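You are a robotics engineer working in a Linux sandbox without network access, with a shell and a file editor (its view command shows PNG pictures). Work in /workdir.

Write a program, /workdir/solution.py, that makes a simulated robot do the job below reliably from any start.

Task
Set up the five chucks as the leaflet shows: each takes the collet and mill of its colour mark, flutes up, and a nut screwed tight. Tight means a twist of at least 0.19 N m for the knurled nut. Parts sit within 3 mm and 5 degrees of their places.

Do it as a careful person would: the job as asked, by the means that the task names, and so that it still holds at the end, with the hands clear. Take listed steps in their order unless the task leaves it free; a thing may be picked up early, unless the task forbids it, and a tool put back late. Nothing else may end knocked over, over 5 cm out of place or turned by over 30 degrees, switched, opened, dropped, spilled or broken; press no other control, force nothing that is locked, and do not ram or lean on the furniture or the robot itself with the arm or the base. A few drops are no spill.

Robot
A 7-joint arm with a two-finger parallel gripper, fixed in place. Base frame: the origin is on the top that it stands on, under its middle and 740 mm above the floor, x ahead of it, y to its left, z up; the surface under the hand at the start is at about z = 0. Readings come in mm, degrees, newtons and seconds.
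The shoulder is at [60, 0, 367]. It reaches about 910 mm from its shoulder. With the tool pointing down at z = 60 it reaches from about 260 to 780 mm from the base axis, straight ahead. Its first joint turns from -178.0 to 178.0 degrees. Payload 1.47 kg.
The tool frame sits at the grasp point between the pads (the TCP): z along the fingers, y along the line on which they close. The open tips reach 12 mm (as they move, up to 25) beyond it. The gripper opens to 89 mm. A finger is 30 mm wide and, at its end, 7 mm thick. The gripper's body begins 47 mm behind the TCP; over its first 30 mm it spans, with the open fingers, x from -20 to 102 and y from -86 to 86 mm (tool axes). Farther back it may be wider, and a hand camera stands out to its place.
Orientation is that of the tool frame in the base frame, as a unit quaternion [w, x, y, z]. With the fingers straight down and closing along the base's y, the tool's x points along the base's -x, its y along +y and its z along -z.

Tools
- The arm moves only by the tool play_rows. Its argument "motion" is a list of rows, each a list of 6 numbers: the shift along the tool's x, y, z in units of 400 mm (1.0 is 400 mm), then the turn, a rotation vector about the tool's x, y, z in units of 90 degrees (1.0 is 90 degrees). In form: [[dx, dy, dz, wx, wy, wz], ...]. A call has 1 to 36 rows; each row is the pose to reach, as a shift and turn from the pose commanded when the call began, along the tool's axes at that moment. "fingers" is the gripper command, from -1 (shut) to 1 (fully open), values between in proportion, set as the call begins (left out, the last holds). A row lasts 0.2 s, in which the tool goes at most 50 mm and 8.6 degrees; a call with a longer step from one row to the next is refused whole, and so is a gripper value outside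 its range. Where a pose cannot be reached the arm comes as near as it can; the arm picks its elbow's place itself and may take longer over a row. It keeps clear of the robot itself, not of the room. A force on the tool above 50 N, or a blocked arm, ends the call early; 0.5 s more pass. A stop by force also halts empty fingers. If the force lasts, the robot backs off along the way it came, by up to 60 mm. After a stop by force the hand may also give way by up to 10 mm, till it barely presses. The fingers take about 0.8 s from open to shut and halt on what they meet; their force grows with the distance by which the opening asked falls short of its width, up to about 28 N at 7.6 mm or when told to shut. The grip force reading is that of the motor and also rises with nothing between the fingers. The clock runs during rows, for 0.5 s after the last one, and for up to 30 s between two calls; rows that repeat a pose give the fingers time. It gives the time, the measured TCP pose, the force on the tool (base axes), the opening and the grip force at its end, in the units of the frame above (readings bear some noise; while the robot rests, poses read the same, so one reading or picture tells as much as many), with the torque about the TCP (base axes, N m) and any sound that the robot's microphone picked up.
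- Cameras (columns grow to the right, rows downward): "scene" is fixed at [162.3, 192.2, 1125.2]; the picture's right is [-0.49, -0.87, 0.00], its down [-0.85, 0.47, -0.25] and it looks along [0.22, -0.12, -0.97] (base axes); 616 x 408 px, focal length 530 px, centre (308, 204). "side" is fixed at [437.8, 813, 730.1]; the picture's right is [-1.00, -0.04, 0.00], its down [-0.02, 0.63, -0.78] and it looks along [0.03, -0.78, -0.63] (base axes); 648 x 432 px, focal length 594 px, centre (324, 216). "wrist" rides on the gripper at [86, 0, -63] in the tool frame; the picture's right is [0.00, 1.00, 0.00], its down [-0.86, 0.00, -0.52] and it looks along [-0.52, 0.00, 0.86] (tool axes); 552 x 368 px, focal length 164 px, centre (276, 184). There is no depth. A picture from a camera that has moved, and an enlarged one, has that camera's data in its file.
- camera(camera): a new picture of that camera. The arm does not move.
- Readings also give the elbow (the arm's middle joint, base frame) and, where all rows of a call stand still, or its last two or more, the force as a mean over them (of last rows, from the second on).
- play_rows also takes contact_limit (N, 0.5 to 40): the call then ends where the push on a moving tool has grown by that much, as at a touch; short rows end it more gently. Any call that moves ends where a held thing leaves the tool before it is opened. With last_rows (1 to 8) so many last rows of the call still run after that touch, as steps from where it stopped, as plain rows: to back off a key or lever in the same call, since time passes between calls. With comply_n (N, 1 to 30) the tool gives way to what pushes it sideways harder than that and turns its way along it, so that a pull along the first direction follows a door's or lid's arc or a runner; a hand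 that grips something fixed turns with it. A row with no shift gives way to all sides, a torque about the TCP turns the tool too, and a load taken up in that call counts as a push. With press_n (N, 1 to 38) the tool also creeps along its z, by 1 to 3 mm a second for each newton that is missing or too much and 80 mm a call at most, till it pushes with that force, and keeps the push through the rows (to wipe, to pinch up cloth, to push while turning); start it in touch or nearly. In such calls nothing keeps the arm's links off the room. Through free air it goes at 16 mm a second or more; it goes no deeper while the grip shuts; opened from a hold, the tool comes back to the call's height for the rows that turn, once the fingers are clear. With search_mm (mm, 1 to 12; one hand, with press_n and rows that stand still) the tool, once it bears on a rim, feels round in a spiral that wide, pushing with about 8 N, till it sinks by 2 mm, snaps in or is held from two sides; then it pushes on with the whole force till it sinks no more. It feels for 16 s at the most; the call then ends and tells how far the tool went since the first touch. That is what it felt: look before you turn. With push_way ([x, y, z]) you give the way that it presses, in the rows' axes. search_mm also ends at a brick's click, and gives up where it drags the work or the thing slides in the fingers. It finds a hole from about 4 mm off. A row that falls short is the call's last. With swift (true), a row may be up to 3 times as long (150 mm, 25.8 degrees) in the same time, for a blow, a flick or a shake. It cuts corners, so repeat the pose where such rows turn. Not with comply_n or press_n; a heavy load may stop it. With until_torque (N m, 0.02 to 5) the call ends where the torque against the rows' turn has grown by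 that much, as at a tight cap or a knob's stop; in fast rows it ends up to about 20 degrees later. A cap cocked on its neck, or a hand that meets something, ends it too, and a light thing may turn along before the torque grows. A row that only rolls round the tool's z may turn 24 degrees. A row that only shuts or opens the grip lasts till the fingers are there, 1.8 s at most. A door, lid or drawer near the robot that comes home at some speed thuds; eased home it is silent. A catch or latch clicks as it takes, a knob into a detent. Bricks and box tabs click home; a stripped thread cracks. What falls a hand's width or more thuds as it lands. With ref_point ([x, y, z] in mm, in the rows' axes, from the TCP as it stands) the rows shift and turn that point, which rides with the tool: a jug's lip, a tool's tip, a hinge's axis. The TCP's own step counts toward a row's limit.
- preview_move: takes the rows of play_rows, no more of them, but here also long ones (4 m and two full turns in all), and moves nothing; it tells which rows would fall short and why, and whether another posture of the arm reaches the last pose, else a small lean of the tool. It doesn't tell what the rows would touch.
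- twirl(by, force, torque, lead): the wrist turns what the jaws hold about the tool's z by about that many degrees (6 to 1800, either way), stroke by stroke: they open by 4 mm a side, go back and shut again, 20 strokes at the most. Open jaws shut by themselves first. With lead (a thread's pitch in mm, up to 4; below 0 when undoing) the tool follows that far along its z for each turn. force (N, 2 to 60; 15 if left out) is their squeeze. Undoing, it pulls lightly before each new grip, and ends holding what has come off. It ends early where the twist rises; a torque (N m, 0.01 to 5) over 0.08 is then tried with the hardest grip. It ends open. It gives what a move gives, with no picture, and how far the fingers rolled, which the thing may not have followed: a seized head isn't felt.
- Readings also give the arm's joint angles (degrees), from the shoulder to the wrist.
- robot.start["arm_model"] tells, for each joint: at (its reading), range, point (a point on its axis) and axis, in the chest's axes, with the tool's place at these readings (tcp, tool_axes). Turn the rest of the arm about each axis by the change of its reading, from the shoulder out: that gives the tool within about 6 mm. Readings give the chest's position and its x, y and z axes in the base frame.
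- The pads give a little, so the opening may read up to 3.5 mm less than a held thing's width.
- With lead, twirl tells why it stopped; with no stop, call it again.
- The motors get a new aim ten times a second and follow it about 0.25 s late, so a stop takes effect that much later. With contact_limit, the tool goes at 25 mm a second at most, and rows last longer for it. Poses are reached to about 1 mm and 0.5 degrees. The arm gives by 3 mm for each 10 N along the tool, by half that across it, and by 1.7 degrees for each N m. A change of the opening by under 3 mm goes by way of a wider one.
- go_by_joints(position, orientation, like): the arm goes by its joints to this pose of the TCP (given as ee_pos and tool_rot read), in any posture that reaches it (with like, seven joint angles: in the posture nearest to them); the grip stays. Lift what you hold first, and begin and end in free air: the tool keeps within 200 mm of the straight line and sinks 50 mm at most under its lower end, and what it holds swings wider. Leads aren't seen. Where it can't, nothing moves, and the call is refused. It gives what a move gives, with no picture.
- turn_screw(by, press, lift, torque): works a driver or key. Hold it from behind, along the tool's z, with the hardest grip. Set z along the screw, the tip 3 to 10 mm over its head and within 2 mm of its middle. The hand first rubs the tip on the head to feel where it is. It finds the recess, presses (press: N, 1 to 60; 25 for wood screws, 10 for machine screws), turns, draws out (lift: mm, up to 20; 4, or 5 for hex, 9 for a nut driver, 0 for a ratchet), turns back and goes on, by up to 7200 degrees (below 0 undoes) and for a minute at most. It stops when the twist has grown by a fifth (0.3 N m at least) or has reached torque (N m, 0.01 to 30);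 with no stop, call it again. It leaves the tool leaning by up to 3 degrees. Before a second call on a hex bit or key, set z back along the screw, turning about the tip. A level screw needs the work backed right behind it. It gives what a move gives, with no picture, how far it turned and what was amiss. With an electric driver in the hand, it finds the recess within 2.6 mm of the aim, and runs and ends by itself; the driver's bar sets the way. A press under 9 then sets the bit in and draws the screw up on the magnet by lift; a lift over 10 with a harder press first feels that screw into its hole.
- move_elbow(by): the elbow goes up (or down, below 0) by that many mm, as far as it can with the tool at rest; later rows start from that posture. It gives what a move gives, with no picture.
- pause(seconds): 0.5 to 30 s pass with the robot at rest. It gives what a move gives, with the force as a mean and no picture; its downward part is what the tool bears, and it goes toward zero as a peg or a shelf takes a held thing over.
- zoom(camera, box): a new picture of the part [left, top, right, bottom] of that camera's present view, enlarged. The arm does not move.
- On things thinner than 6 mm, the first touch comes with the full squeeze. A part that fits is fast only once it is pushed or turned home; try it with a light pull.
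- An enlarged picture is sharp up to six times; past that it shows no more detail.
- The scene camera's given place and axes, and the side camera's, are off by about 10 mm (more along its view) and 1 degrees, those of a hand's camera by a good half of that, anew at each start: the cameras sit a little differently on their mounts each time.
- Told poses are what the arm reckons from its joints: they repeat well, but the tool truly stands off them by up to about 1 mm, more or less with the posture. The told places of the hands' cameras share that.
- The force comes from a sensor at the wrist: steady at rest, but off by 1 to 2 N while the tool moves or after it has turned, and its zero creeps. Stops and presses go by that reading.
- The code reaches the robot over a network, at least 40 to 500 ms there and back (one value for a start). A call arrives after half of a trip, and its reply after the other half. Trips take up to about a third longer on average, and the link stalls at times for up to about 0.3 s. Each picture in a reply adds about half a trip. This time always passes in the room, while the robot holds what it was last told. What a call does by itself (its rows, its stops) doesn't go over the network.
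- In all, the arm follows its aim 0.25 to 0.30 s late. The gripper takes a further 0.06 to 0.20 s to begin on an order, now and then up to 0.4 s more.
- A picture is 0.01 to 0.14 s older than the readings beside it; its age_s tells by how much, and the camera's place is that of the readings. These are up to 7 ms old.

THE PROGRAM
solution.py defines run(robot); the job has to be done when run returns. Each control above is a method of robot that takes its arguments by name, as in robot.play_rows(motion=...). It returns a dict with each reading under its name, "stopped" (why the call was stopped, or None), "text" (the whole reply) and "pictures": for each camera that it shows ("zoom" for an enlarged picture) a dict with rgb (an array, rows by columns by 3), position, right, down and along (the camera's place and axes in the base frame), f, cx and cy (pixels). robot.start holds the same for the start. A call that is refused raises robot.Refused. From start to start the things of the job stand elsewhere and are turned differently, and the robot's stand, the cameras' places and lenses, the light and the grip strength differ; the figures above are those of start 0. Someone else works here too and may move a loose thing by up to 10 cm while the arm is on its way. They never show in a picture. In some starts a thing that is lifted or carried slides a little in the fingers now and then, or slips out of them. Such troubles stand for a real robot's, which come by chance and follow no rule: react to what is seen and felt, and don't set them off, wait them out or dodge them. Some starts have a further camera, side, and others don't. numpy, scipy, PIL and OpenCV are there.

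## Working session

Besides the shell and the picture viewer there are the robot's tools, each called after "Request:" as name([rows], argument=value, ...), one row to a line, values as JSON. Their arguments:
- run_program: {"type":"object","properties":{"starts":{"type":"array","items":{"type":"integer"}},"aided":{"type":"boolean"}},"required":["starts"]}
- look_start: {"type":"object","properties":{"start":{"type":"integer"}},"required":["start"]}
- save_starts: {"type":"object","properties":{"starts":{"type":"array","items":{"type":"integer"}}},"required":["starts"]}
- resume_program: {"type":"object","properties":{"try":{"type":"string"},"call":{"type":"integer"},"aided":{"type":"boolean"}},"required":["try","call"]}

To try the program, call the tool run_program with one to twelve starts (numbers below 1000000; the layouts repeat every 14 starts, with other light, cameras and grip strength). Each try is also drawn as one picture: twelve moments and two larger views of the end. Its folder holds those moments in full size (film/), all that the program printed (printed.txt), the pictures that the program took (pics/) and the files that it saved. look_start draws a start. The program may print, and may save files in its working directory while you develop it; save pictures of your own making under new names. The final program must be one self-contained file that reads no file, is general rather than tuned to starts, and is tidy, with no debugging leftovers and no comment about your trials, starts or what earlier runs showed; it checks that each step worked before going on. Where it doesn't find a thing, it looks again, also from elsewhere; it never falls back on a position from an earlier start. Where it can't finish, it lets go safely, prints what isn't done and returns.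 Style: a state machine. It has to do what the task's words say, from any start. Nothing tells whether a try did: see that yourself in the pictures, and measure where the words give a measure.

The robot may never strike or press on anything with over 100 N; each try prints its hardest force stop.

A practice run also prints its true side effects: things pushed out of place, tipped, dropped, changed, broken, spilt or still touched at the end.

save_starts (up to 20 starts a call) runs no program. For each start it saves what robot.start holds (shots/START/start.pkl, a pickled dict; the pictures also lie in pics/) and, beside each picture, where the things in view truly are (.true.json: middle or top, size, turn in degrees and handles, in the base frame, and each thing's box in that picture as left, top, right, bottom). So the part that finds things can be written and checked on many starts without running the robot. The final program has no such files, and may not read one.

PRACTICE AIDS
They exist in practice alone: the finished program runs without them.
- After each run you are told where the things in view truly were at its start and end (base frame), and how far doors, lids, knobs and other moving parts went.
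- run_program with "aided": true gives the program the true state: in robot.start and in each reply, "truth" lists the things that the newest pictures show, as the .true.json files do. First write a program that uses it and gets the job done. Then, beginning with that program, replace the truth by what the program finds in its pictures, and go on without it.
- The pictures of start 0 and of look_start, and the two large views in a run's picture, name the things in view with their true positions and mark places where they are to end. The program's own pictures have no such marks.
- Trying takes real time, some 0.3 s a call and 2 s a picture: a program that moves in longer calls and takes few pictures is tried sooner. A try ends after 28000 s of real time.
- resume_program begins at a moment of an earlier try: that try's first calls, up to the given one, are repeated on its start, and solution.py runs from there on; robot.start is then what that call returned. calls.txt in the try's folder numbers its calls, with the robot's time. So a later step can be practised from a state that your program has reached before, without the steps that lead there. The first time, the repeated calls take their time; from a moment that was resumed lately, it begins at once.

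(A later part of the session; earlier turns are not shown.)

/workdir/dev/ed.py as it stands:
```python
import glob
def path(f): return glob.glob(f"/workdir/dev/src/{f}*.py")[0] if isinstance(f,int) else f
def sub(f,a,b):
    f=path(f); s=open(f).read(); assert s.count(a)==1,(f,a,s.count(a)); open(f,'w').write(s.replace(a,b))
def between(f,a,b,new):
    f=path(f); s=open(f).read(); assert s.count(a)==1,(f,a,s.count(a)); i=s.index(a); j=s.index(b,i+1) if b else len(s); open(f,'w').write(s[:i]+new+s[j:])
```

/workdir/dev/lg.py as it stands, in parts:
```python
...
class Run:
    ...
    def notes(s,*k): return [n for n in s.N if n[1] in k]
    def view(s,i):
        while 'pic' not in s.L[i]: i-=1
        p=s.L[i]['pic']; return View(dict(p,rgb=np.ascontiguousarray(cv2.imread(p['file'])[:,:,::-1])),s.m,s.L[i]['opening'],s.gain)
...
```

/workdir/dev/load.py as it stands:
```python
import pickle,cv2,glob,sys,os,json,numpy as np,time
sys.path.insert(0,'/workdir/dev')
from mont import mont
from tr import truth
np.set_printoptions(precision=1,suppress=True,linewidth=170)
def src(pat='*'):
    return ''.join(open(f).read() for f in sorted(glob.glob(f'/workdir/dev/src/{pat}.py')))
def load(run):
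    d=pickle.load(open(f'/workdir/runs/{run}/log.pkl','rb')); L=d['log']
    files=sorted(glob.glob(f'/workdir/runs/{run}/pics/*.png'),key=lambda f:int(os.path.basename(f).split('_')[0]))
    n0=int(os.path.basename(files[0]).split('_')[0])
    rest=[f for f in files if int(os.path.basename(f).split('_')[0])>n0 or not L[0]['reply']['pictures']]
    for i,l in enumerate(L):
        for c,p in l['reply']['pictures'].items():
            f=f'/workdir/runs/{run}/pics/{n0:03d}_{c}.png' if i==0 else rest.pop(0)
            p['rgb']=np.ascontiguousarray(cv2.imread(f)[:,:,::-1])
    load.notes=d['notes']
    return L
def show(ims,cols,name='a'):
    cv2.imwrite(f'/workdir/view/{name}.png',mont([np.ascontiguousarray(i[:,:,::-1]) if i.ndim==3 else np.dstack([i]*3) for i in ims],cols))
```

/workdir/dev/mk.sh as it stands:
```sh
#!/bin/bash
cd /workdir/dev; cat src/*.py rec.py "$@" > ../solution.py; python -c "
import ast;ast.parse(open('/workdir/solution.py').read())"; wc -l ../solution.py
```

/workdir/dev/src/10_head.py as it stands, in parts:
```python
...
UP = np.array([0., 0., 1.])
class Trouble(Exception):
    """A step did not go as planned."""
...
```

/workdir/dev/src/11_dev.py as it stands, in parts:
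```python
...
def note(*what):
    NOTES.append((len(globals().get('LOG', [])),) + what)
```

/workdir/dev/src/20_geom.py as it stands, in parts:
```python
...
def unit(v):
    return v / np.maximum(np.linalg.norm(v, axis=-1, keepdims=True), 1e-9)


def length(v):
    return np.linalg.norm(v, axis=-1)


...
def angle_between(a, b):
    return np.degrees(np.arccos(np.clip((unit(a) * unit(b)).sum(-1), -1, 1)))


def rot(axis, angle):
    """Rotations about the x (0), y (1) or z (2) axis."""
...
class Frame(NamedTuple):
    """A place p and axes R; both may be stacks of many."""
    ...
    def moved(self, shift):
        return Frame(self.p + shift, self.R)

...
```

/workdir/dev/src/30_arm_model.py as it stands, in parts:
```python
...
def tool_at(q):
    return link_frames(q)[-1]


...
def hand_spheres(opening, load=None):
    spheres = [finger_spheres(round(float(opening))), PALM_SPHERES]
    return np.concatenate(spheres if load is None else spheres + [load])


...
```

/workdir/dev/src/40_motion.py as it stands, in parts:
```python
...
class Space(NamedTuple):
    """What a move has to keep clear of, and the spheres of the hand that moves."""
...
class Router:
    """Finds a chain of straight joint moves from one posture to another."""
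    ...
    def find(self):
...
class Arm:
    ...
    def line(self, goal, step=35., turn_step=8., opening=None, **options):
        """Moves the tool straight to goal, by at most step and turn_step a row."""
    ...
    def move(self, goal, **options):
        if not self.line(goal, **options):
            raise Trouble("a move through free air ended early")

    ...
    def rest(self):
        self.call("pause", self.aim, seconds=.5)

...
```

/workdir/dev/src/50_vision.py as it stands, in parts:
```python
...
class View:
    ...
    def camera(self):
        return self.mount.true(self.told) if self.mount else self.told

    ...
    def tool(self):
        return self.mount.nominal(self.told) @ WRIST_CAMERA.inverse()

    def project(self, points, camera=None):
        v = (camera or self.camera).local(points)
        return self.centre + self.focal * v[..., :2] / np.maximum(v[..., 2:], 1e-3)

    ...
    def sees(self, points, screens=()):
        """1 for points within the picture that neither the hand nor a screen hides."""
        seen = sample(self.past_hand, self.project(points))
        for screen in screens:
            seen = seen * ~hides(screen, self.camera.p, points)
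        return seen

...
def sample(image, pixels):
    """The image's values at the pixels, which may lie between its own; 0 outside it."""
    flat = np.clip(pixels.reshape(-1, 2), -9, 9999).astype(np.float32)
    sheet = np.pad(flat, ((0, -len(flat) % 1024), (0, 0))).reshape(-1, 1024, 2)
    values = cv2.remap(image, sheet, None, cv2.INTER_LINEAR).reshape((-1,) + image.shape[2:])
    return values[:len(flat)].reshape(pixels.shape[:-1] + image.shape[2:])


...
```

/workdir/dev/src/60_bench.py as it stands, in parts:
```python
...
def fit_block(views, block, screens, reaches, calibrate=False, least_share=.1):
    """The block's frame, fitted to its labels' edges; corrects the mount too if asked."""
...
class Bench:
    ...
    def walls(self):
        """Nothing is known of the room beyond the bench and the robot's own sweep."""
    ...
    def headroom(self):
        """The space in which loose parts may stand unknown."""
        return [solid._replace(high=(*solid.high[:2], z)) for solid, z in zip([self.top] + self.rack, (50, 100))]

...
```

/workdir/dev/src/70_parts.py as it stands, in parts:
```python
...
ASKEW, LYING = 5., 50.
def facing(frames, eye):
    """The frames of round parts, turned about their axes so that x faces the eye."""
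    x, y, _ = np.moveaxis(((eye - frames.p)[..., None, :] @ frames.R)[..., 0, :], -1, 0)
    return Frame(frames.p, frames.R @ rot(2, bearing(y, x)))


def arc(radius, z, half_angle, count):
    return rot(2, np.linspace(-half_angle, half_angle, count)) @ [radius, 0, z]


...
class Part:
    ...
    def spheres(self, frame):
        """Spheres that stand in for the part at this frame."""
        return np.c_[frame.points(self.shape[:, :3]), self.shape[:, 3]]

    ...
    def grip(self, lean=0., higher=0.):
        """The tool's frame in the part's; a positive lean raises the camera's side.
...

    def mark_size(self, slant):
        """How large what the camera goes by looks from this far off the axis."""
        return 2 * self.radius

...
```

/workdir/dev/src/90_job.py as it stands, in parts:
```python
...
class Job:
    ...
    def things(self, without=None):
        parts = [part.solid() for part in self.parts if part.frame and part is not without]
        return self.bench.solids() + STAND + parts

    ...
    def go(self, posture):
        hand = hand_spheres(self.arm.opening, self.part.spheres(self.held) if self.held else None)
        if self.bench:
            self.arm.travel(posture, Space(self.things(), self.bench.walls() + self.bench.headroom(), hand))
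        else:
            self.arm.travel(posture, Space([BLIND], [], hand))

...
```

```bash
cd /workdir/dev; cat src/90_job.py
```

```text
# ----------------------------------------------------------------- the job

MOST_FAILURES = 9    # with one part
MOST_TROUBLES = 40   # in all
FREE_RUN = 1000.     # a nut runs down freely for nearly three turns
THREAD_LEAD = 1.5
TIGHT = .3
BLIND = Solid(Frame.flat(0, 0), (-2e3, -2e3, -100), (2e3, 2e3, 290))


class State(Enum):
    SURVEY = auto()
    CALIBRATE = auto()
    MAP = auto()
    SEARCH = auto()
    CHOOSE = auto()
    APPROACH = auto()
    GRASP = auto()
    CARRY = auto()
    INSERT = auto()
    RESUME = auto()
    TIGHTEN = auto()
    VERIFY = auto()
    PARK = auto()
    RECOVER = auto()
    RETIRE = auto()
    END = auto()


def stations(outline):
    """Postures high over the known mat, by azimuth, from which to survey it."""
    found = {}
    for azimuth, reach in product(range(-140, 75, 30), (440, 465, 490, 410, 380, 350)):
        q = plain_posture(azimuth, reach, 400, 20)
        inside = cv2.pointPolygonTest(outline, tool_at(q).p[:2].tolist(), True)
        if inside > 105 and self_gap(link_frames(q)) > 5:
            found.setdefault(azimuth, q)
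    return found


def about(middle, step, count):
    """Choices that spread to both sides of the preferred one."""
    return middle + step * np.array(sorted(range(-count, count + 1), key=abs))


class Job:
    """The state machine. Each state is the method of its name and returns the next state."""

    def __init__(self, robot):
        self.arm = Arm(robot)
        self.eyes = Eyes(self.arm)
        self.overview = [View(picture) for picture in robot.start["pictures"].values()]
        self.parts = [kind(colour) for kind in (Collet, Mill, Nut) for colour in COLOURS]
        self.bench = None
        self.wide_views, self.views = [], []
        self.searches = self.troubles = 0
        self.part = self.pick = self.place = None
        self.parking = self.block_doubted = False
        self.held = None   # the part's frame in the tool's, while it is in the hand
        self.way_out = []  # poses that lead the hand back into free air

    def run(self):
        state = State.SURVEY
        while state is not State.END:
            note("state", state.name, str(self.part))
            try:
                state = getattr(self, state.name.lower())()
            except Trouble as trouble:
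                print(f"{state.name.lower()}: {trouble}")
                note("trouble", state.name, str(trouble))
                self.troubles += 1
                state = State.RECOVER if self.troubles < MOST_TROUBLES else State.RETIRE

    # -- moving and looking

    def things(self, without=None):
        parts = [part.solid() for part in self.parts if part.frame and part is not without]
        return self.bench.solids() + STAND + parts

    def obstacles(self):
        return self.things(self.part) + self.bench.walls()

    def go(self, posture):
        hand = hand_spheres(self.arm.opening, self.part.spheres(self.held) if self.held else None)
        if self.bench:
            self.arm.travel(posture, Space(self.things(), self.bench.walls() + self.bench.headroom(), hand))
        else:
            self.arm.travel(posture, Space([BLIND], [], hand))

    def look_at(self, points, distance, slants, headings, rolls):
        """A list with a view of the points, or with none; angles count from their azimuth."""
        azimuth, bench = azimuth_of(points.mean(0)), self.bench
        plan = plan_look(points, distance, slants, azimuth + headings, azimuth + rolls,
                         self.things() + bench.walls() + bench.headroom(), bench.covers()[:-1])
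        if plan.path is None:
            return []
        try:
            self.go(plan.posture)
        except NoWay:
            return []
        return [self.eyes.on(points)]

    def back_out(self):
        while self.way_out:
            tool = self.way_out.pop()
            if not self.arm.line(tool, step=20):
                self.arm.move(tool, step=20)

    def holding(self):
        return abs(self.arm.opening - 2 * self.part.radius + 1) < 4

    def let_go(self, frame):
        self.part.frame, self.held = frame, None
        self.arm.grip(2 * self.part.radius + FINGER_ROOM - 2)

    def over(self, foot):
        """The tool's pose at which the held part stands upright with its foot there."""
        axes = swing((self.arm.aim @ self.held).z, UP) @ self.arm.aim.R
        return Frame(foot - axes @ self.held.p, axes)

    def lower(self, foot):
        """Lowers the held part until it touches or its foot is there; gives the foot's height."""
        arm = self.arm
        if (arm.aim @ self.held).p[2] < foot[2] + 12 or arm.line(self.over(foot + UP * 10), contact_limit=4):
            arm.line(self.over(foot), step=1.5, contact_limit=4)
        return (arm.tool @ self.held).p[2]

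    # -- finding the parts

    def vacant(self, part, frame):
        return gap(frame, part.shape, [other.solid() for other in self.parts if other.frame]) > -4

    def look_closely(self, part, frame):
        """How the part rests near frame, going by views from two sides; None if it is not there."""
        points, views = part.surroundings(frame, 25), []
        points[:, 2] = np.maximum(points[:, 2], self.bench.level(frame.p) + 5)
        for heading in (-45, 45):
            views += self.look_at(points, 200, about(30, 15, 2), about(heading, 20, 2), about(0, 30, 3))
        return part.examine(views, frame, self.bench.level(frame.point(UP * part.mark)), self.bench.covers()) if views else frame

    def seen_on_chuck(self, part):
        seat = self.bench.chuck(part.colour, part.seat)
        views = self.look_at(part.surroundings(seat, 15), 220, about(26, 5, 1), about(0, 30, 3), about(0, 30, 3))
        return bool(views) and part.seated(views, seat)

    def find_parts(self, missing):
        """Takes clear sightings as they are, and looks closely at the doubtful ones."""
        finder = Finder(self.views, self.bench)
        nuts = finder.candidates(self.parts[-1])
        leads = {part: nuts if part.kind == "nut" else finder.candidates(part) for part in missing}
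        note("leads", [(part.kind, part.colour, found[:6 if part.kind == "nut" else 3]) for part, found in leads.items()])
        for part in missing:
            score, frame = next((lead for lead in leads[part] if self.vacant(part, lead[1])), (0, None))
            if score > .55 and frame.z[2] > .99 and not part.failures:
                part.frame = frame
        for part in missing:
            for score, frame in [lead for lead in leads[part] if self.vacant(part, lead[1])][:2]:
                if part.frame is None and score > .35 / self.searches:
                    part.frame = self.look_closely(part, frame)
            if part.frame is None and part is self.part and self.seen_on_chuck(part):
                part.frame, part.done = self.bench.chuck(part.colour, part.seat), part.kind != "nut"

    # -- the states

    def survey(self):
        """Sweeps the wrist camera over the whole bench."""
        if self.bench is None:
            self.arm.move(self.arm.aim.moved(UP * max(0, 380 - self.arm.tool.p[2])), opening=WIDE)
        self.wide_views, self.views, visited = [], [], []
        while True:
            ahead = {azimuth: q for azimuth, q in stations(mat_outline(self.overview + self.wide_views)).items()
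                     if azimuth not in visited}
            if not ahead:
                return State.MAP if self.eyes.mount.error.any() else State.CALIBRATE
            visited.append(min(ahead, key=lambda azimuth: abs(azimuth - azimuth_of(self.arm.tool.p))))
            self.go(ahead[visited[-1]])
            if self.arm.opening < WIDE - 3 and not self.held:
                self.arm.grip(WIDE)
            self.wide_views.append(self.eyes.whole())
            self.views += [self.eyes.zoom((.5, row), .5) for row in (.27, .66)]

    def calibrate(self):
        """Finds how the wrist camera sits, by looking at the block from several sides."""
        self.bench = Bench(self.wide_views, self.views)
        block = self.bench.block
        labels = block.points(grid((-220, 220), (-80, -10), [LABEL_Z]))
        views = []
        for slant, heading, roll in ((0, 0, 85), (35, 90, 40), (35, 0, 0), (-20, 0, 0), (35, -90, -40), (0, 0, -85)):
            views += self.look_at(labels, 290, about(slant, 10, 1), about(heading, 25, 2), about(roll, 15, 2))
        block = fit_block(self.views, block, self.bench.screens, (12, 7, 4), calibrate=True)
        self.views += views
        block = fit_block(self.views, block, self.bench.screens, (14, 10, 7, 4), calibrate=True)
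        fit_block(self.views, block, self.bench.screens, (2, 1.5), calibrate=True, least_share=.5)
        note('mount', self.eyes.mount.error)
        return State.MAP

    def map(self):
        """Works out where the fixtures are, and forgets where the loose parts were."""
        self.bench = bench = Bench(self.wide_views, self.views)
        for rack in bench.rack[:1]:
            corners = rack.frame.points(grid((-150, 150), (-80, 80), (20, 70)))
            for heading in (-30, 30):
                self.views += self.look_at(corners, 300, (40, 30, -40), about(heading, 20, 1), about(0, 30, 1))
        note('bench', bench.block, [s.frame for s in bench.leaflet[1:2] + bench.rack + bench.tray[:1]])
        for part in self.parts:
            part.frame = bench.chuck(part.colour, part.frame.p[2]) if part.on_chuck() else None
        self.searches = 0
        return State.SEARCH

    def search(self):
        """Looks at what has been seen least, more closely each time, and finds the loose parts."""
        self.searches += 1
        tried = []
        for _ in range(5):
            places = self.bench.unseen(self.views, .3 + .4 * self.searches)
            places = places[distance_to(tried, places) > 0]
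            near = length(places[:, None] - places) < 150
            if not len(places) or near.sum(1).max() < 6:
                break
            patch = places[near[near.sum(1).argmax()]]
            tried.append(Solid.cylinder(Frame(patch.mean(0)), 160, -99, 99))
            self.views += self.look_at(np.r_[patch, patch.mean(0) + circle(120, 0, 6)], 330,
                                       about(20, 17, 2), about(0, 40, 2), about(0, 40, 2))
        missing = [part for part in self.parts if part.frame is None and not (self.held and part is self.part)]
        self.find_parts(missing)
        self.bench.add_rack_step([part for part in self.parts if part.kind == "mill" and part.frame])
        note("found", [(part.kind, part.colour, part.frame) for part in self.parts])
        if self.searches < 3 and any(part.frame is None for part in missing if part.failures < MOST_FAILURES):
            return State.SEARCH
        return State.CARRY if self.held else State.CHOOSE

    def choose(self):
        """Takes the parts in the leaflet's order; one that gave trouble waits for the others of its kind."""
        given_up = {part.colour for part in self.parts if part.failures >= MOST_FAILURES and not part.done}
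        waiting = [part for part in self.parts if not part.done and part.colour not in given_up]
        if not waiting:
            return State.RETIRE
        for part in waiting:
            if part.frame is None:
                part.failures += 2
                return State.SURVEY
        self.part = min((part for part in waiting if part.kind == waiting[0].kind),
                        key=lambda part: (part.failures, abs(reach_of(part.frame.p) - 450)))
        return State.APPROACH

    def approach(self):
        """Plans the transfer, goes to the part and looks where it is now."""
        part = self.part
        if part.kind == "nut" and part.on_chuck():
            return State.RESUME
        grip, self.pick, self.parking = plan_transfer(part, self.bench, self.obstacles())
        note("plan", grip, self.pick, self.parking)
        self.arm.grip(2 * part.radius + FINGER_ROOM)
        self.go(self.pick.posture)
        expected, part.frame = part.frame, None
        part.frame = part.locate([self.eyes.on(part.surroundings(expected, 25))], expected, 15)
        shift = part.frame.point(UP * part.tips) - expected.point(UP * part.tips)
        if length(shift) > 8 or angle_between(part.frame.z, expected.z) > ASKEW:
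            return State.APPROACH
        self.pick = self.pick._replace(path=[tool.moved(shift) for tool in self.pick.path])
        return State.GRASP

    def grasp(self):
        """Goes down round the part, closes on it and lifts it."""
        arm, part = self.arm, self.part
        _, hover, lifted, grasp = self.pick.path
        arm.move(hover)
        for back, tool in ((hover, lifted), (lifted, grasp)):
            self.way_out.append(back)
            if not arm.line(tool, contact_limit=5) and length(arm.tool.p - grasp.p) > 3:
                raise Trouble(f"the hand met something on its way to the {part}")
        arm.grip(0)
        if not self.holding():
            raise Trouble(f"the fingers did not close on the {part}")
        held = arm.tool.inverse() @ part.frame @ Frame(UP * part.tips)
        held = Frame(held.p * [1, 0, 1], swing(held.z, held.z * [1, 0, 1]) @ held.R)
        self.held, part.frame = held @ Frame(-UP * part.tips), None
        self.back_out()
        return State.PARK if self.parking else State.CARRY

    def bring(self, plan):
        """Takes the held part to where a plan to set it down begins."""
        if plan.path is None:
            raise Trouble(f"the {self.part} cannot be set down as it is held")
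        if self.holding():
            self.go(plan.posture)
        if not self.holding():
            raise Trouble(f"the {self.part} has left the fingers")

    def carry(self):
        """Takes the part over its chuck, and looks whether the block still stands there."""
        part = self.part
        self.place = plan_insert(part, self.held.inverse(), self.bench.chuck(part.colour), self.obstacles())
        note("place", self.place)
        self.bring(self.place)
        in_hand = Solid.cylinder(self.arm.tool @ self.held, part.radius + 3, -5, part.height)
        self.block_doubted = not (self.block_doubted or self.bench.block_stands(self.eyes.zoom((.5, .35), .65), [in_hand]))
        return State.SURVEY if self.block_doubted else State.INSERT

    def aim_at_chuck(self):
        """Looks how the part sits in the hand and where its chuck's axis is; gives the latter."""
        part, chuck = self.part, self.bench.chuck(self.part.colour)
        view = self.eyes.on(np.r_[part.surroundings(self.arm.tool @ self.held, 10), chuck.points(circle(26, 95, 8))])
        self.held = view.tool.inverse() @ part.locate_held([view], view.tool @ self.held)
        if part.kind == "mill":
            collet, share = Collet(part.colour).fit([view], chuck.moved(UP * Collet.seat), (1, 1, .01, .01, .01))
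            if share > .5 and length(collet.p[:2] - chuck.p[:2]) < 3:
                chuck = collet
        note("aim", self.held, chuck)
        return chuck.p * [1, 1, 0]

    def insert(self):
        """Lowers the part onto its chuck, feeling for the way in if it lands on the rim."""
        arm, part = self.arm, self.part
        axis = self.aim_at_chuck()
        home = release_height(part, self.held.inverse())
        self.way_out = [self.over(axis + UP * (part.entry + 22))]
        arm.move(self.way_out[0])
        depth = home - 2 * (home == part.seat)
        height = self.lower(axis + UP * depth)
        note("foot", height, home)
        if height > home + 4 and self.holding():
            arm.feel_down(3 + part.failures)
            height = self.lower(np.r_[(arm.aim @ self.held).p[:2], depth])
            note("foot", height, home)
        if height > max(home + 4, part.seat + 10) and self.holding():
            raise Trouble(f"the {part} does not go home")
        part.done = part.kind == "mill" and self.holding() and abs(height - part.seat) < 2.5
        self.let_go(Frame(axis + UP * part.seat))
        return State.TIGHTEN if part.kind == "nut" else State.VERIFY

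    def resume(self):
        """Goes back to a nut that is on its chuck but not yet tight."""
        part = self.part
        self.place = plan_insert(part, part.grip(), self.bench.chuck(part.colour), self.obstacles())
        if self.place.path is None:
            raise Trouble(f"the hand cannot get at the {part}")
        self.arm.grip(2 * part.radius + FINGER_ROOM - 2)
        self.go(self.place.posture)
        return State.TIGHTEN

    def stroke(self):
        """One turn of the hand with the nut; gives how far it went and the twist at its end."""
        arm, most = self.arm, self.place.stroke
        idle, roll = arm.torque[2], 0.
        while roll < most - 3 and arm.torque[2] - idle < TIGHT:
            free = FREE_RUN - self.part.turned - roll
            angle = min(most - roll, free if free > 10 else 120)
            went = arm.roll(angle, 23 if free > 10 else 5, THREAD_LEAD, until_torque=.2)
            roll += went
            note("stroke", self.part.turned + roll, arm.torque[2] - idle, arm.force)
            while went < angle and roll < most and arm.torque[2] - idle < TIGHT:
                arm.roll(3, 3, THREAD_LEAD)
                roll += 3
                note("creep", self.part.turned + roll, arm.torque[2] - idle, arm.force)
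        return roll, arm.torque[2] - idle

    def tighten(self):
        """Screws the nut down by one stroke, and goes on until the wrist feels that it is tight."""
        arm, part = self.arm, self.part
        part.frame = self.bench.chuck(part.colour, part.seat - THREAD_LEAD * min(part.turned / 360, 3))
        start = Frame(part.frame.point(part.grip().p), self.place.path[-1].R)
        self.way_out = [start.moved(UP * 70)]
        arm.move(start, contact_limit=8)
        arm.grip(0)
        if not self.holding():
            part.frame = part.frame if part.turned else None
            raise Trouble(f"the {part} is not on its chuck")
        roll, twist = self.stroke()
        if twist >= TIGHT and part.turned + roll < FREE_RUN / 2:
            arm.roll(-roll - 20, 23, THREAD_LEAD)
            raise Trouble(f"the {part} binds before it is down")
        part.turned += roll
        self.let_go(part.frame)
        if twist >= TIGHT:
            note("tight", part.turned, twist)
            part.done, self.way_out = True, [arm.aim.moved(UP * 70)]
            return State.VERIFY
        arm.roll(-roll, 23)
        if part.turned > 2 * FREE_RUN:
            raise Trouble(f"the {part} does not get tight")
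        return State.TIGHTEN

    def verify(self):
        """Draws the hand back. A part that was not felt to be home is looked at, if need be from the side."""
        part = self.part
        self.back_out()
        part.done = (part.done or part.seated([self.eyes.on(part.surroundings(part.frame, 15))], part.frame)
                     or self.seen_on_chuck(part))
        if not part.done:
            part.frame = self.look_closely(part, part.frame)
            raise Trouble(f"the {part} does not sit right")
        return State.CHOOSE

    def park(self):
        """Stands the part on the mat, to be gripped anew."""
        plan = plan_park(self.part, self.held.inverse(), self.arm.tool.p, self.bench, self.obstacles())
        self.bring(plan)
        foot = (plan.path[-1] @ self.held).p
        self.way_out = [self.over(foot + UP * 50)]
        self.arm.move(self.way_out[0])
        self.lower(foot - UP * 4)
        self.let_go(Frame(foot))
        self.back_out()
        return State.APPROACH if self.parking else State.CHOOSE

    def recover(self):
        """Gets the hand back into free air after a step has failed."""
        if self.part is None:
            return State.SURVEY
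        self.part.failures += 1
        self.arm.rest()
        if self.held and self.holding():
            self.back_out()
            return State.CARRY if self.part.failures % 3 and not self.parking else State.PARK
        self.let_go(self.part.frame)
        self.back_out()
        return State.CHOOSE if self.part.frame else State.SURVEY

    def retire(self):
        """Sets down what is still held, takes the hand clear and tells what is left undone."""
        try:
            if self.held:
                self.way_out = [self.arm.aim]
                self.lower((self.arm.aim @ self.held).p * [1, 1, 0] - UP * 4)
                self.let_go(None)
            self.back_out()
            self.go(plain_posture(azimuth_of(self.arm.tool.p), 440, 400, 20))
            note("end view", self.eyes.on(self.bench.block.points(grid((-220, 220), (-70, 70), (35, 150)))) and 0)
        except Trouble as trouble:
            print(f"retire: {trouble}")
        for part in self.parts:
            if not part.done:
                print(f"not done: the {part}")
        return State.END


def run(robot):
    Job(robot).run()
```

```bash
cd /workdir/dev; cat mont.py tr.py k1.py par.sh; cat > m1.py <<'E'
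from lg import *
R=Run('011_101')
ims=[]
for n in R.notes('locate'):
    if n[2]=='mill':
        v=R.view(n[0]-1); ims.append(v.rgb.clip(0,255).astype(np.uint8))
for n in R.notes('held'):
    if n[2]=='mill':
        v=R.view(n[0]-1); ims.append(v.rgb.clip(0,255).astype(np.uint8))
show(ims[:9],3)
E
python m1.py
```

```text
import pickle,cv2,numpy as np,sys
def mont(ims,cols,w=None,h=None):
    w=w or max(i.shape[1] for i in ims); h=h or max(i.shape[0] for i in ims)
    rows=(len(ims)+cols-1)//cols
    M=np.zeros((rows*h,cols*w,3),np.uint8)
    for k,i in enumerate(ims):
        i=i[:h,:w]
        M[(k//cols)*h:(k//cols)*h+i.shape[0],(k%cols)*w:(k%cols)*w+i.shape[1]]=i
    return M
if __name__=='__main__':
    for n,rg in enumerate([range(0,6),range(6,12),range(12,18)]):
        ims=[]
        for s in rg:
            d=pickle.load(open(f'shots/{s}/start.pkl','rb'))
            ims.append(d['pictures']['scene']['rgb'][:,:,::-1])
        cv2.imwrite(f'view/sc{n}.png',mont(ims,2))
import json,glob,numpy as np
def truth(s):
    T=[]
    for f in sorted(glob.glob(f'/workdir/shots/{s}/pics/*.true.json')):
        for t in json.load(open(f))['things']:
            if not any(u['name']==t['name'] and u['centre']==t['centre'] for u in T): T.append(t)
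    return T
if __name__=='__main__':
    for s in range(20):
        T=truth(s)
        print('==',s,len(T))
        for kind in ('block','collet','mill','nut'):
            print('  ',kind,'; '.join(f"{t['name'][:1] if kind!='nut' else ''} {t['centre'][0]:.0f},{t['centre'][1]:.0f},{t['centre'][2]:.0f} r{np.hypot(t['centre'][0]-60,t['centre'][1]):.0f}"+(f" tilt{t['tilt']}" if t['tilt'] else '')+(f" yaw{t['yaw']}" if kind=='block' else '')+(f" d{t['size'][0]:.0f}x{t['size'][2]:.0f}" if kind=='mill' and s<4 else '') for t in T if kind in t['name']))
        o=[t['name'] for t in T if not any(k in t['name'] for k in ('block','collet','mill','nut'))]
        if o: print(o)
from lg import *
KIND={K.kind:K for K in (Collet,Mill,Nut)}
def true_near(R,i,kind,mid):
    T=[t for t in R.L[i]['reply'].get('truth',[]) if kind in t['name']]
    return min(T,key=lambda t:length(t['centre']-mid)) if T else None
if __name__=='__main__':
  for s in sys.argv[1:]:
    R=Run(s); tb=[t for t in R.L[0]['reply']['truth'] if 'block' in t['name']][0]
    print(s,'bias',R.bias,'mount',np.round(R.m.error,2).tolist(),'block err',[(n[2].p-tb['centre'])[:2].round(1).tolist() for n in R.notes('bench')],[n[3] for n in R.notes('block fit')], 'views',sum(l['name']=='zoom' for l in R.L[:R.notes('mount')[0][0]]))
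    E=[]
    for n in R.notes('locate'):
        p=KIND[n[2]](n[3]); mid=n[4].point(UP*p.height/2); t=true_near(R,n[0]-1,n[2],mid)
        if t is None or t['tilt']>2 or n[6]<.5: continue
        h=unit(R.L[n[0]-1]['tool'].R[:,0]*[1,1,0]); e=mid-t['centre']; E.append([*e,e@h,e@np.cross(h,UP)])
    print('   locate',np.median(E,0),np.std(E,0))
    print('   held y',np.array([n[2].point(UP*30)[1] for n in R.notes('aim')]))
    print('   sounds',set(t for l in R.L for t in l['reply'].get('text','').split('\n') if 'heard' in t))
#!/bin/bash
# usage: par.sh script.py args...  (splits args over 2 cpus)
s=$1; shift; export OMP_NUM_THREADS=1 OPENBLAS_NUM_THREADS=1
rm -f /tmp/par_*.txt
printf "%s\n" "$@" | xargs -P2 -I{} sh -c "python $s {} > /tmp/par_{}.txt 2>&1"
for a in "$@"; do if grep -q Traceback /tmp/par_$a.txt; then echo "FAIL $a"; tail -7 /tmp/par_$a.txt | cut -c1-200; break; fi; sed 's/np.float64//g;s/np.float32//g;s/array//g' /tmp/par_$a.txt; done
```

View /workdir/view/a.png

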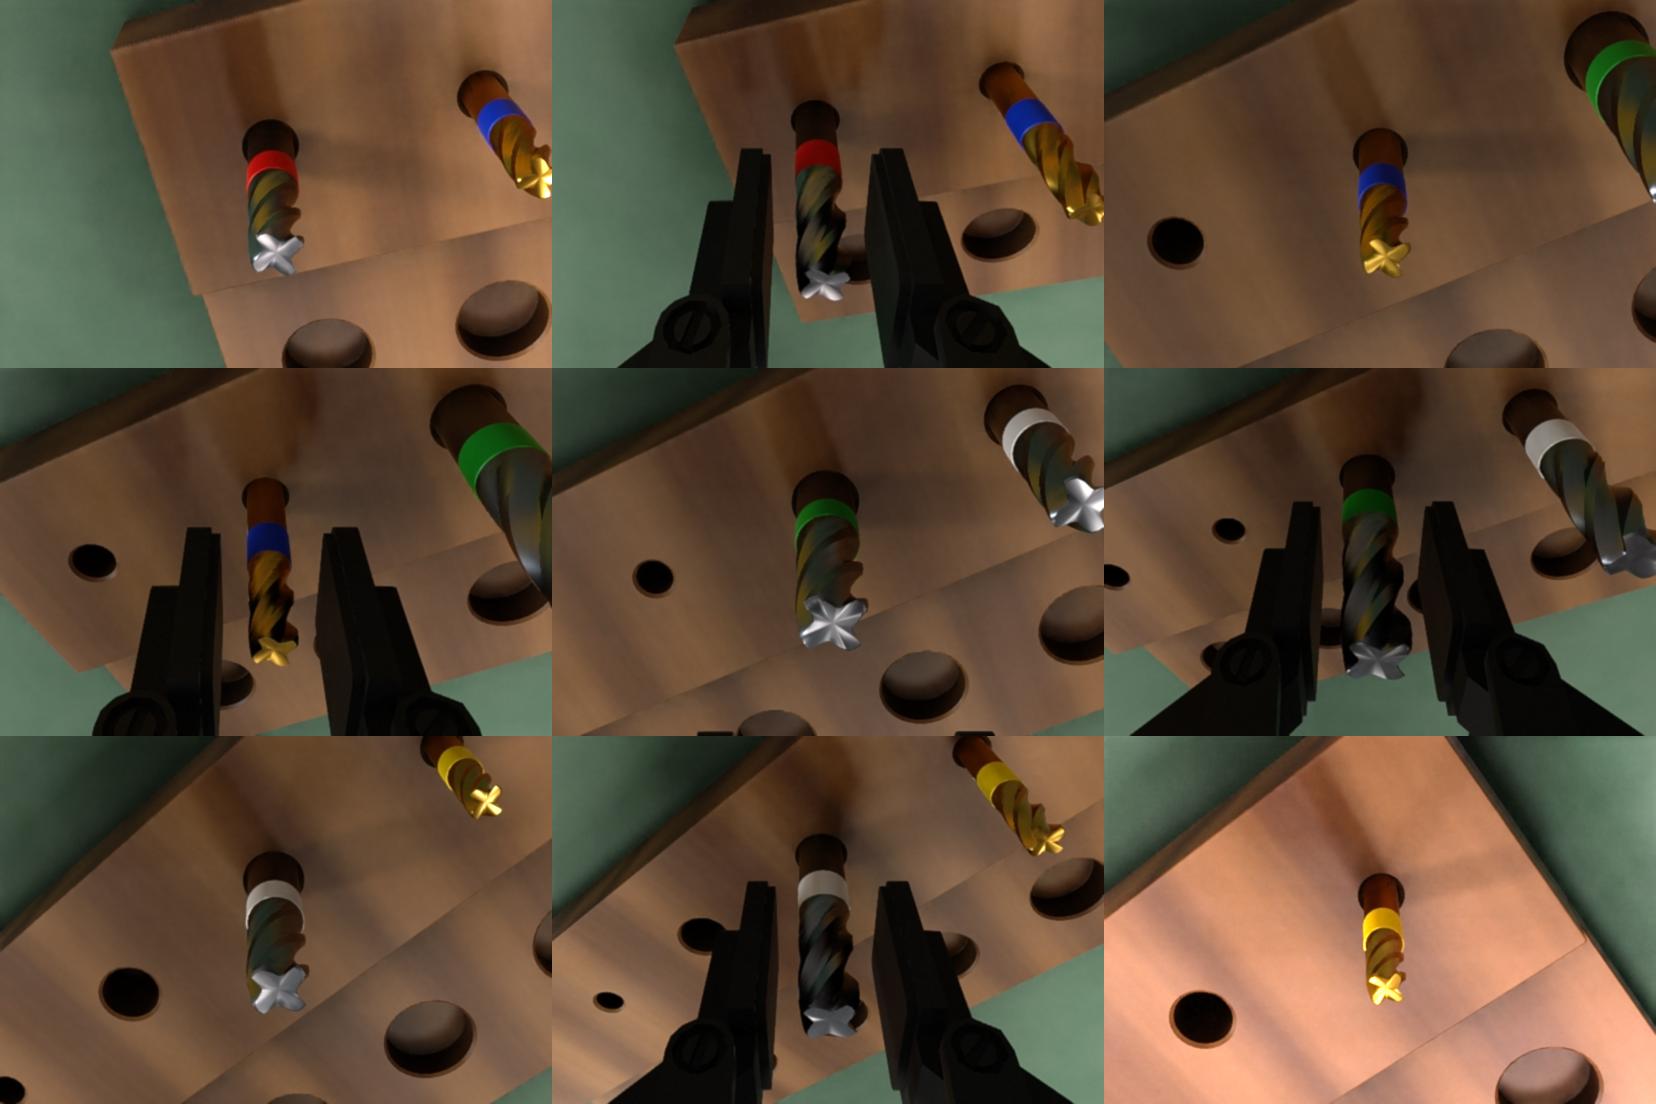

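```bash
cd /workdir/dev; python - <<'E'
from ed import *
sub(70,'''    def mark_size(self, slant):
        return np.minimum(2 * self.radius, 11''','''    def ripple(self, views, frame):
        """How much the look changes along the axis where the flutes should be; the shank is smooth."""
        lines = np.stack([arc(.8 * self.radius, z, 55, 7) for z in np.arange(55, self.height - 2)])
        change, count = 0., 1.
        for view in views:
            points = facing(frame, view.camera.p).points(lines)
            level, seen = np.log(sample(view.rgb, view.project(points)) + 20), view.sees(points)
            change += (np.minimum(length(level[2:] - level[:-2]), .5) * seen[2:] * seen[:-2]).sum()
            count += seen.sum()
        return change / count

    def examine(self, views, frame, level, screens):
        """The band looks the same from both ends, so the flutes have to tell which way it lies."""
        frame = super().examine(views, frame, level, screens)
        if frame is None or angle_between(frame.z, UP) < LYING:
            return frame
        ways = frame, frame @ Frame(UP * 2 * self.mark, rot(0, 180))
        note("ripple", [self.ripple(views, way) for way in ways])
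        return max(ways, key=partial(self.ripple, views))

    def mark_size(self, slant):
        return np.minimum(2 * self.radius, 11''')
sub(90,'''        fit_block(self.views, block, self.bench.screens, (2, 1.5), calibrate=True, least_share=.5)''','''        block = fit_block(self.views, block, self.bench.screens, (4, 2), calibrate=True)
        fit_block(self.views, block, self.bench.screens, (2, 1.5), calibrate=True, least_share=.5)''')
E
cat > s1.py <<'E'
from lg import *
for d in sorted(glob.glob(f'/workdir/runs/{sys.argv[1]}_start*')):
    if not os.path.exists(d+'/log.pkl'): continue
    L=pickle.load(open(d+'/log.pkl','rb')); L=L['log'] if isinstance(L,dict) else L
    g=None
    for i,l in enumerate(L):
        r=l['reply']
        if l['kw'].get('fingers')==-1: g=r
        t=[x for x in r.get('text','').split('\n') if any(w in x for w in('left the','leaves','slid','slip','thud'))]
        if t and g and 'ee_pos' in r: print(os.path.basename(d),i,l['name'],'w',g['opening'],'dt',round(r['time']-g['time'],1),'d',np.array(r['ee_pos'])-g['ee_pos'],t[0][:110])
E
python s1.py '0*'; ls ../runs | sed 's/_start.*//' | uniq -c | tr '\n' ' '
```

```text
      1 002       1 003       4 004       1 005       1 006       3 007      12 008       2 009       6 010       4 011 Traceback (most recent call last):
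  File "/workdir/dev/s1.py", line 7, in <module>
    r=l['reply']
      ~^^^^^^^^^
KeyError: 'reply'
```

```bash
cd /workdir/dev; python s1.py '009'; python s1.py '01*'; ./mk.sh
```

```text
010_start8 185 play_rows w 8.0 dt 2.1 d [ 1.   0.  32.6] stopped in row 1: the held thing left the tool; the commanded pose is now the measured one
010_start8 251 go_by_joints w 9.5 dt 3.6 d [20.6 -2.5 88.7] stopped: the held thing left the tool; the commanded pose is now the measured one
011_start101 117 go_by_joints w 31.2 dt 8.8 d [-402.4  -30.6  114.3] heard: thud
011_start101 509 play_rows w 53.2 dt 6.6 d [ 150.9 -131.    50.4] stopped in row 1: the held thing left the tool; the commanded pose is now the measured one
2049 ../solution.pyTraceback (most recent call last):
  File "/workdir/dev/s1.py", line 4, in <module>
    L=pickle.load(open(d+'/log.pkl','rb')); L=L['log'] if isinstance(L,dict) else L
EOFError: Ran out of input
```

```bash
cd /workdir/dev; cat > hook.py <<'E'


# ---- development only: lets parts fall to practise the recovery
DROP = dict(collet=.35, mill=.8, nut=.3)
_Job = Job
class Job(_Job):
    def __init__(self, robot):
        super().__init__(robot)
        self.rng = np.random.default_rng(int(np.asarray(robot.start['pictures']['wrist']['rgb']).sum()))
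        self.doomed = {part for part in self.parts if self.rng.random() < DROP[part.kind]}
    def bring(self, plan):
        if self.part in self.doomed and plan.path is not None:
            self.doomed.remove(self.part)
            arm = self.arm
            space = Space(self.things(), self.bench.walls() + self.bench.headroom(), hand_spheres(arm.opening, self.part.spheres(self.held)))
            stops = Router(space, arm.q, plan.posture).find()
            qs = np.concatenate([np.linspace(a, b, 30) for a, b in zip(stops, stops[1:])])
            k = int(np.clip(self.rng.uniform(-.3, 1.3), 0, 1) * (len(qs) - 1))
            if k: self.go(qs[k])
            way = unit(tool_at(qs[min(k + 1, len(qs) - 1)]).p - tool_at(qs[k]).p)
            if k == len(qs) - 1: arm.move(plan.path[1].moved(self.rng.normal(0, 5, 3)))
            note('drop', str(self.part), arm.tool.p, k / len(qs))
            arm.line(arm.aim.moved(way * 50), step=17, opening=2 * self.part.radius + 20)
            arm.rest(); arm.rest()
            arm.grip(0)
            raise Trouble(f"the {self.part} has left the fingers (on purpose)")
        super().bring(plan)
E
./mk.sh hook.py
```

```text
2076 ../solution.py
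```

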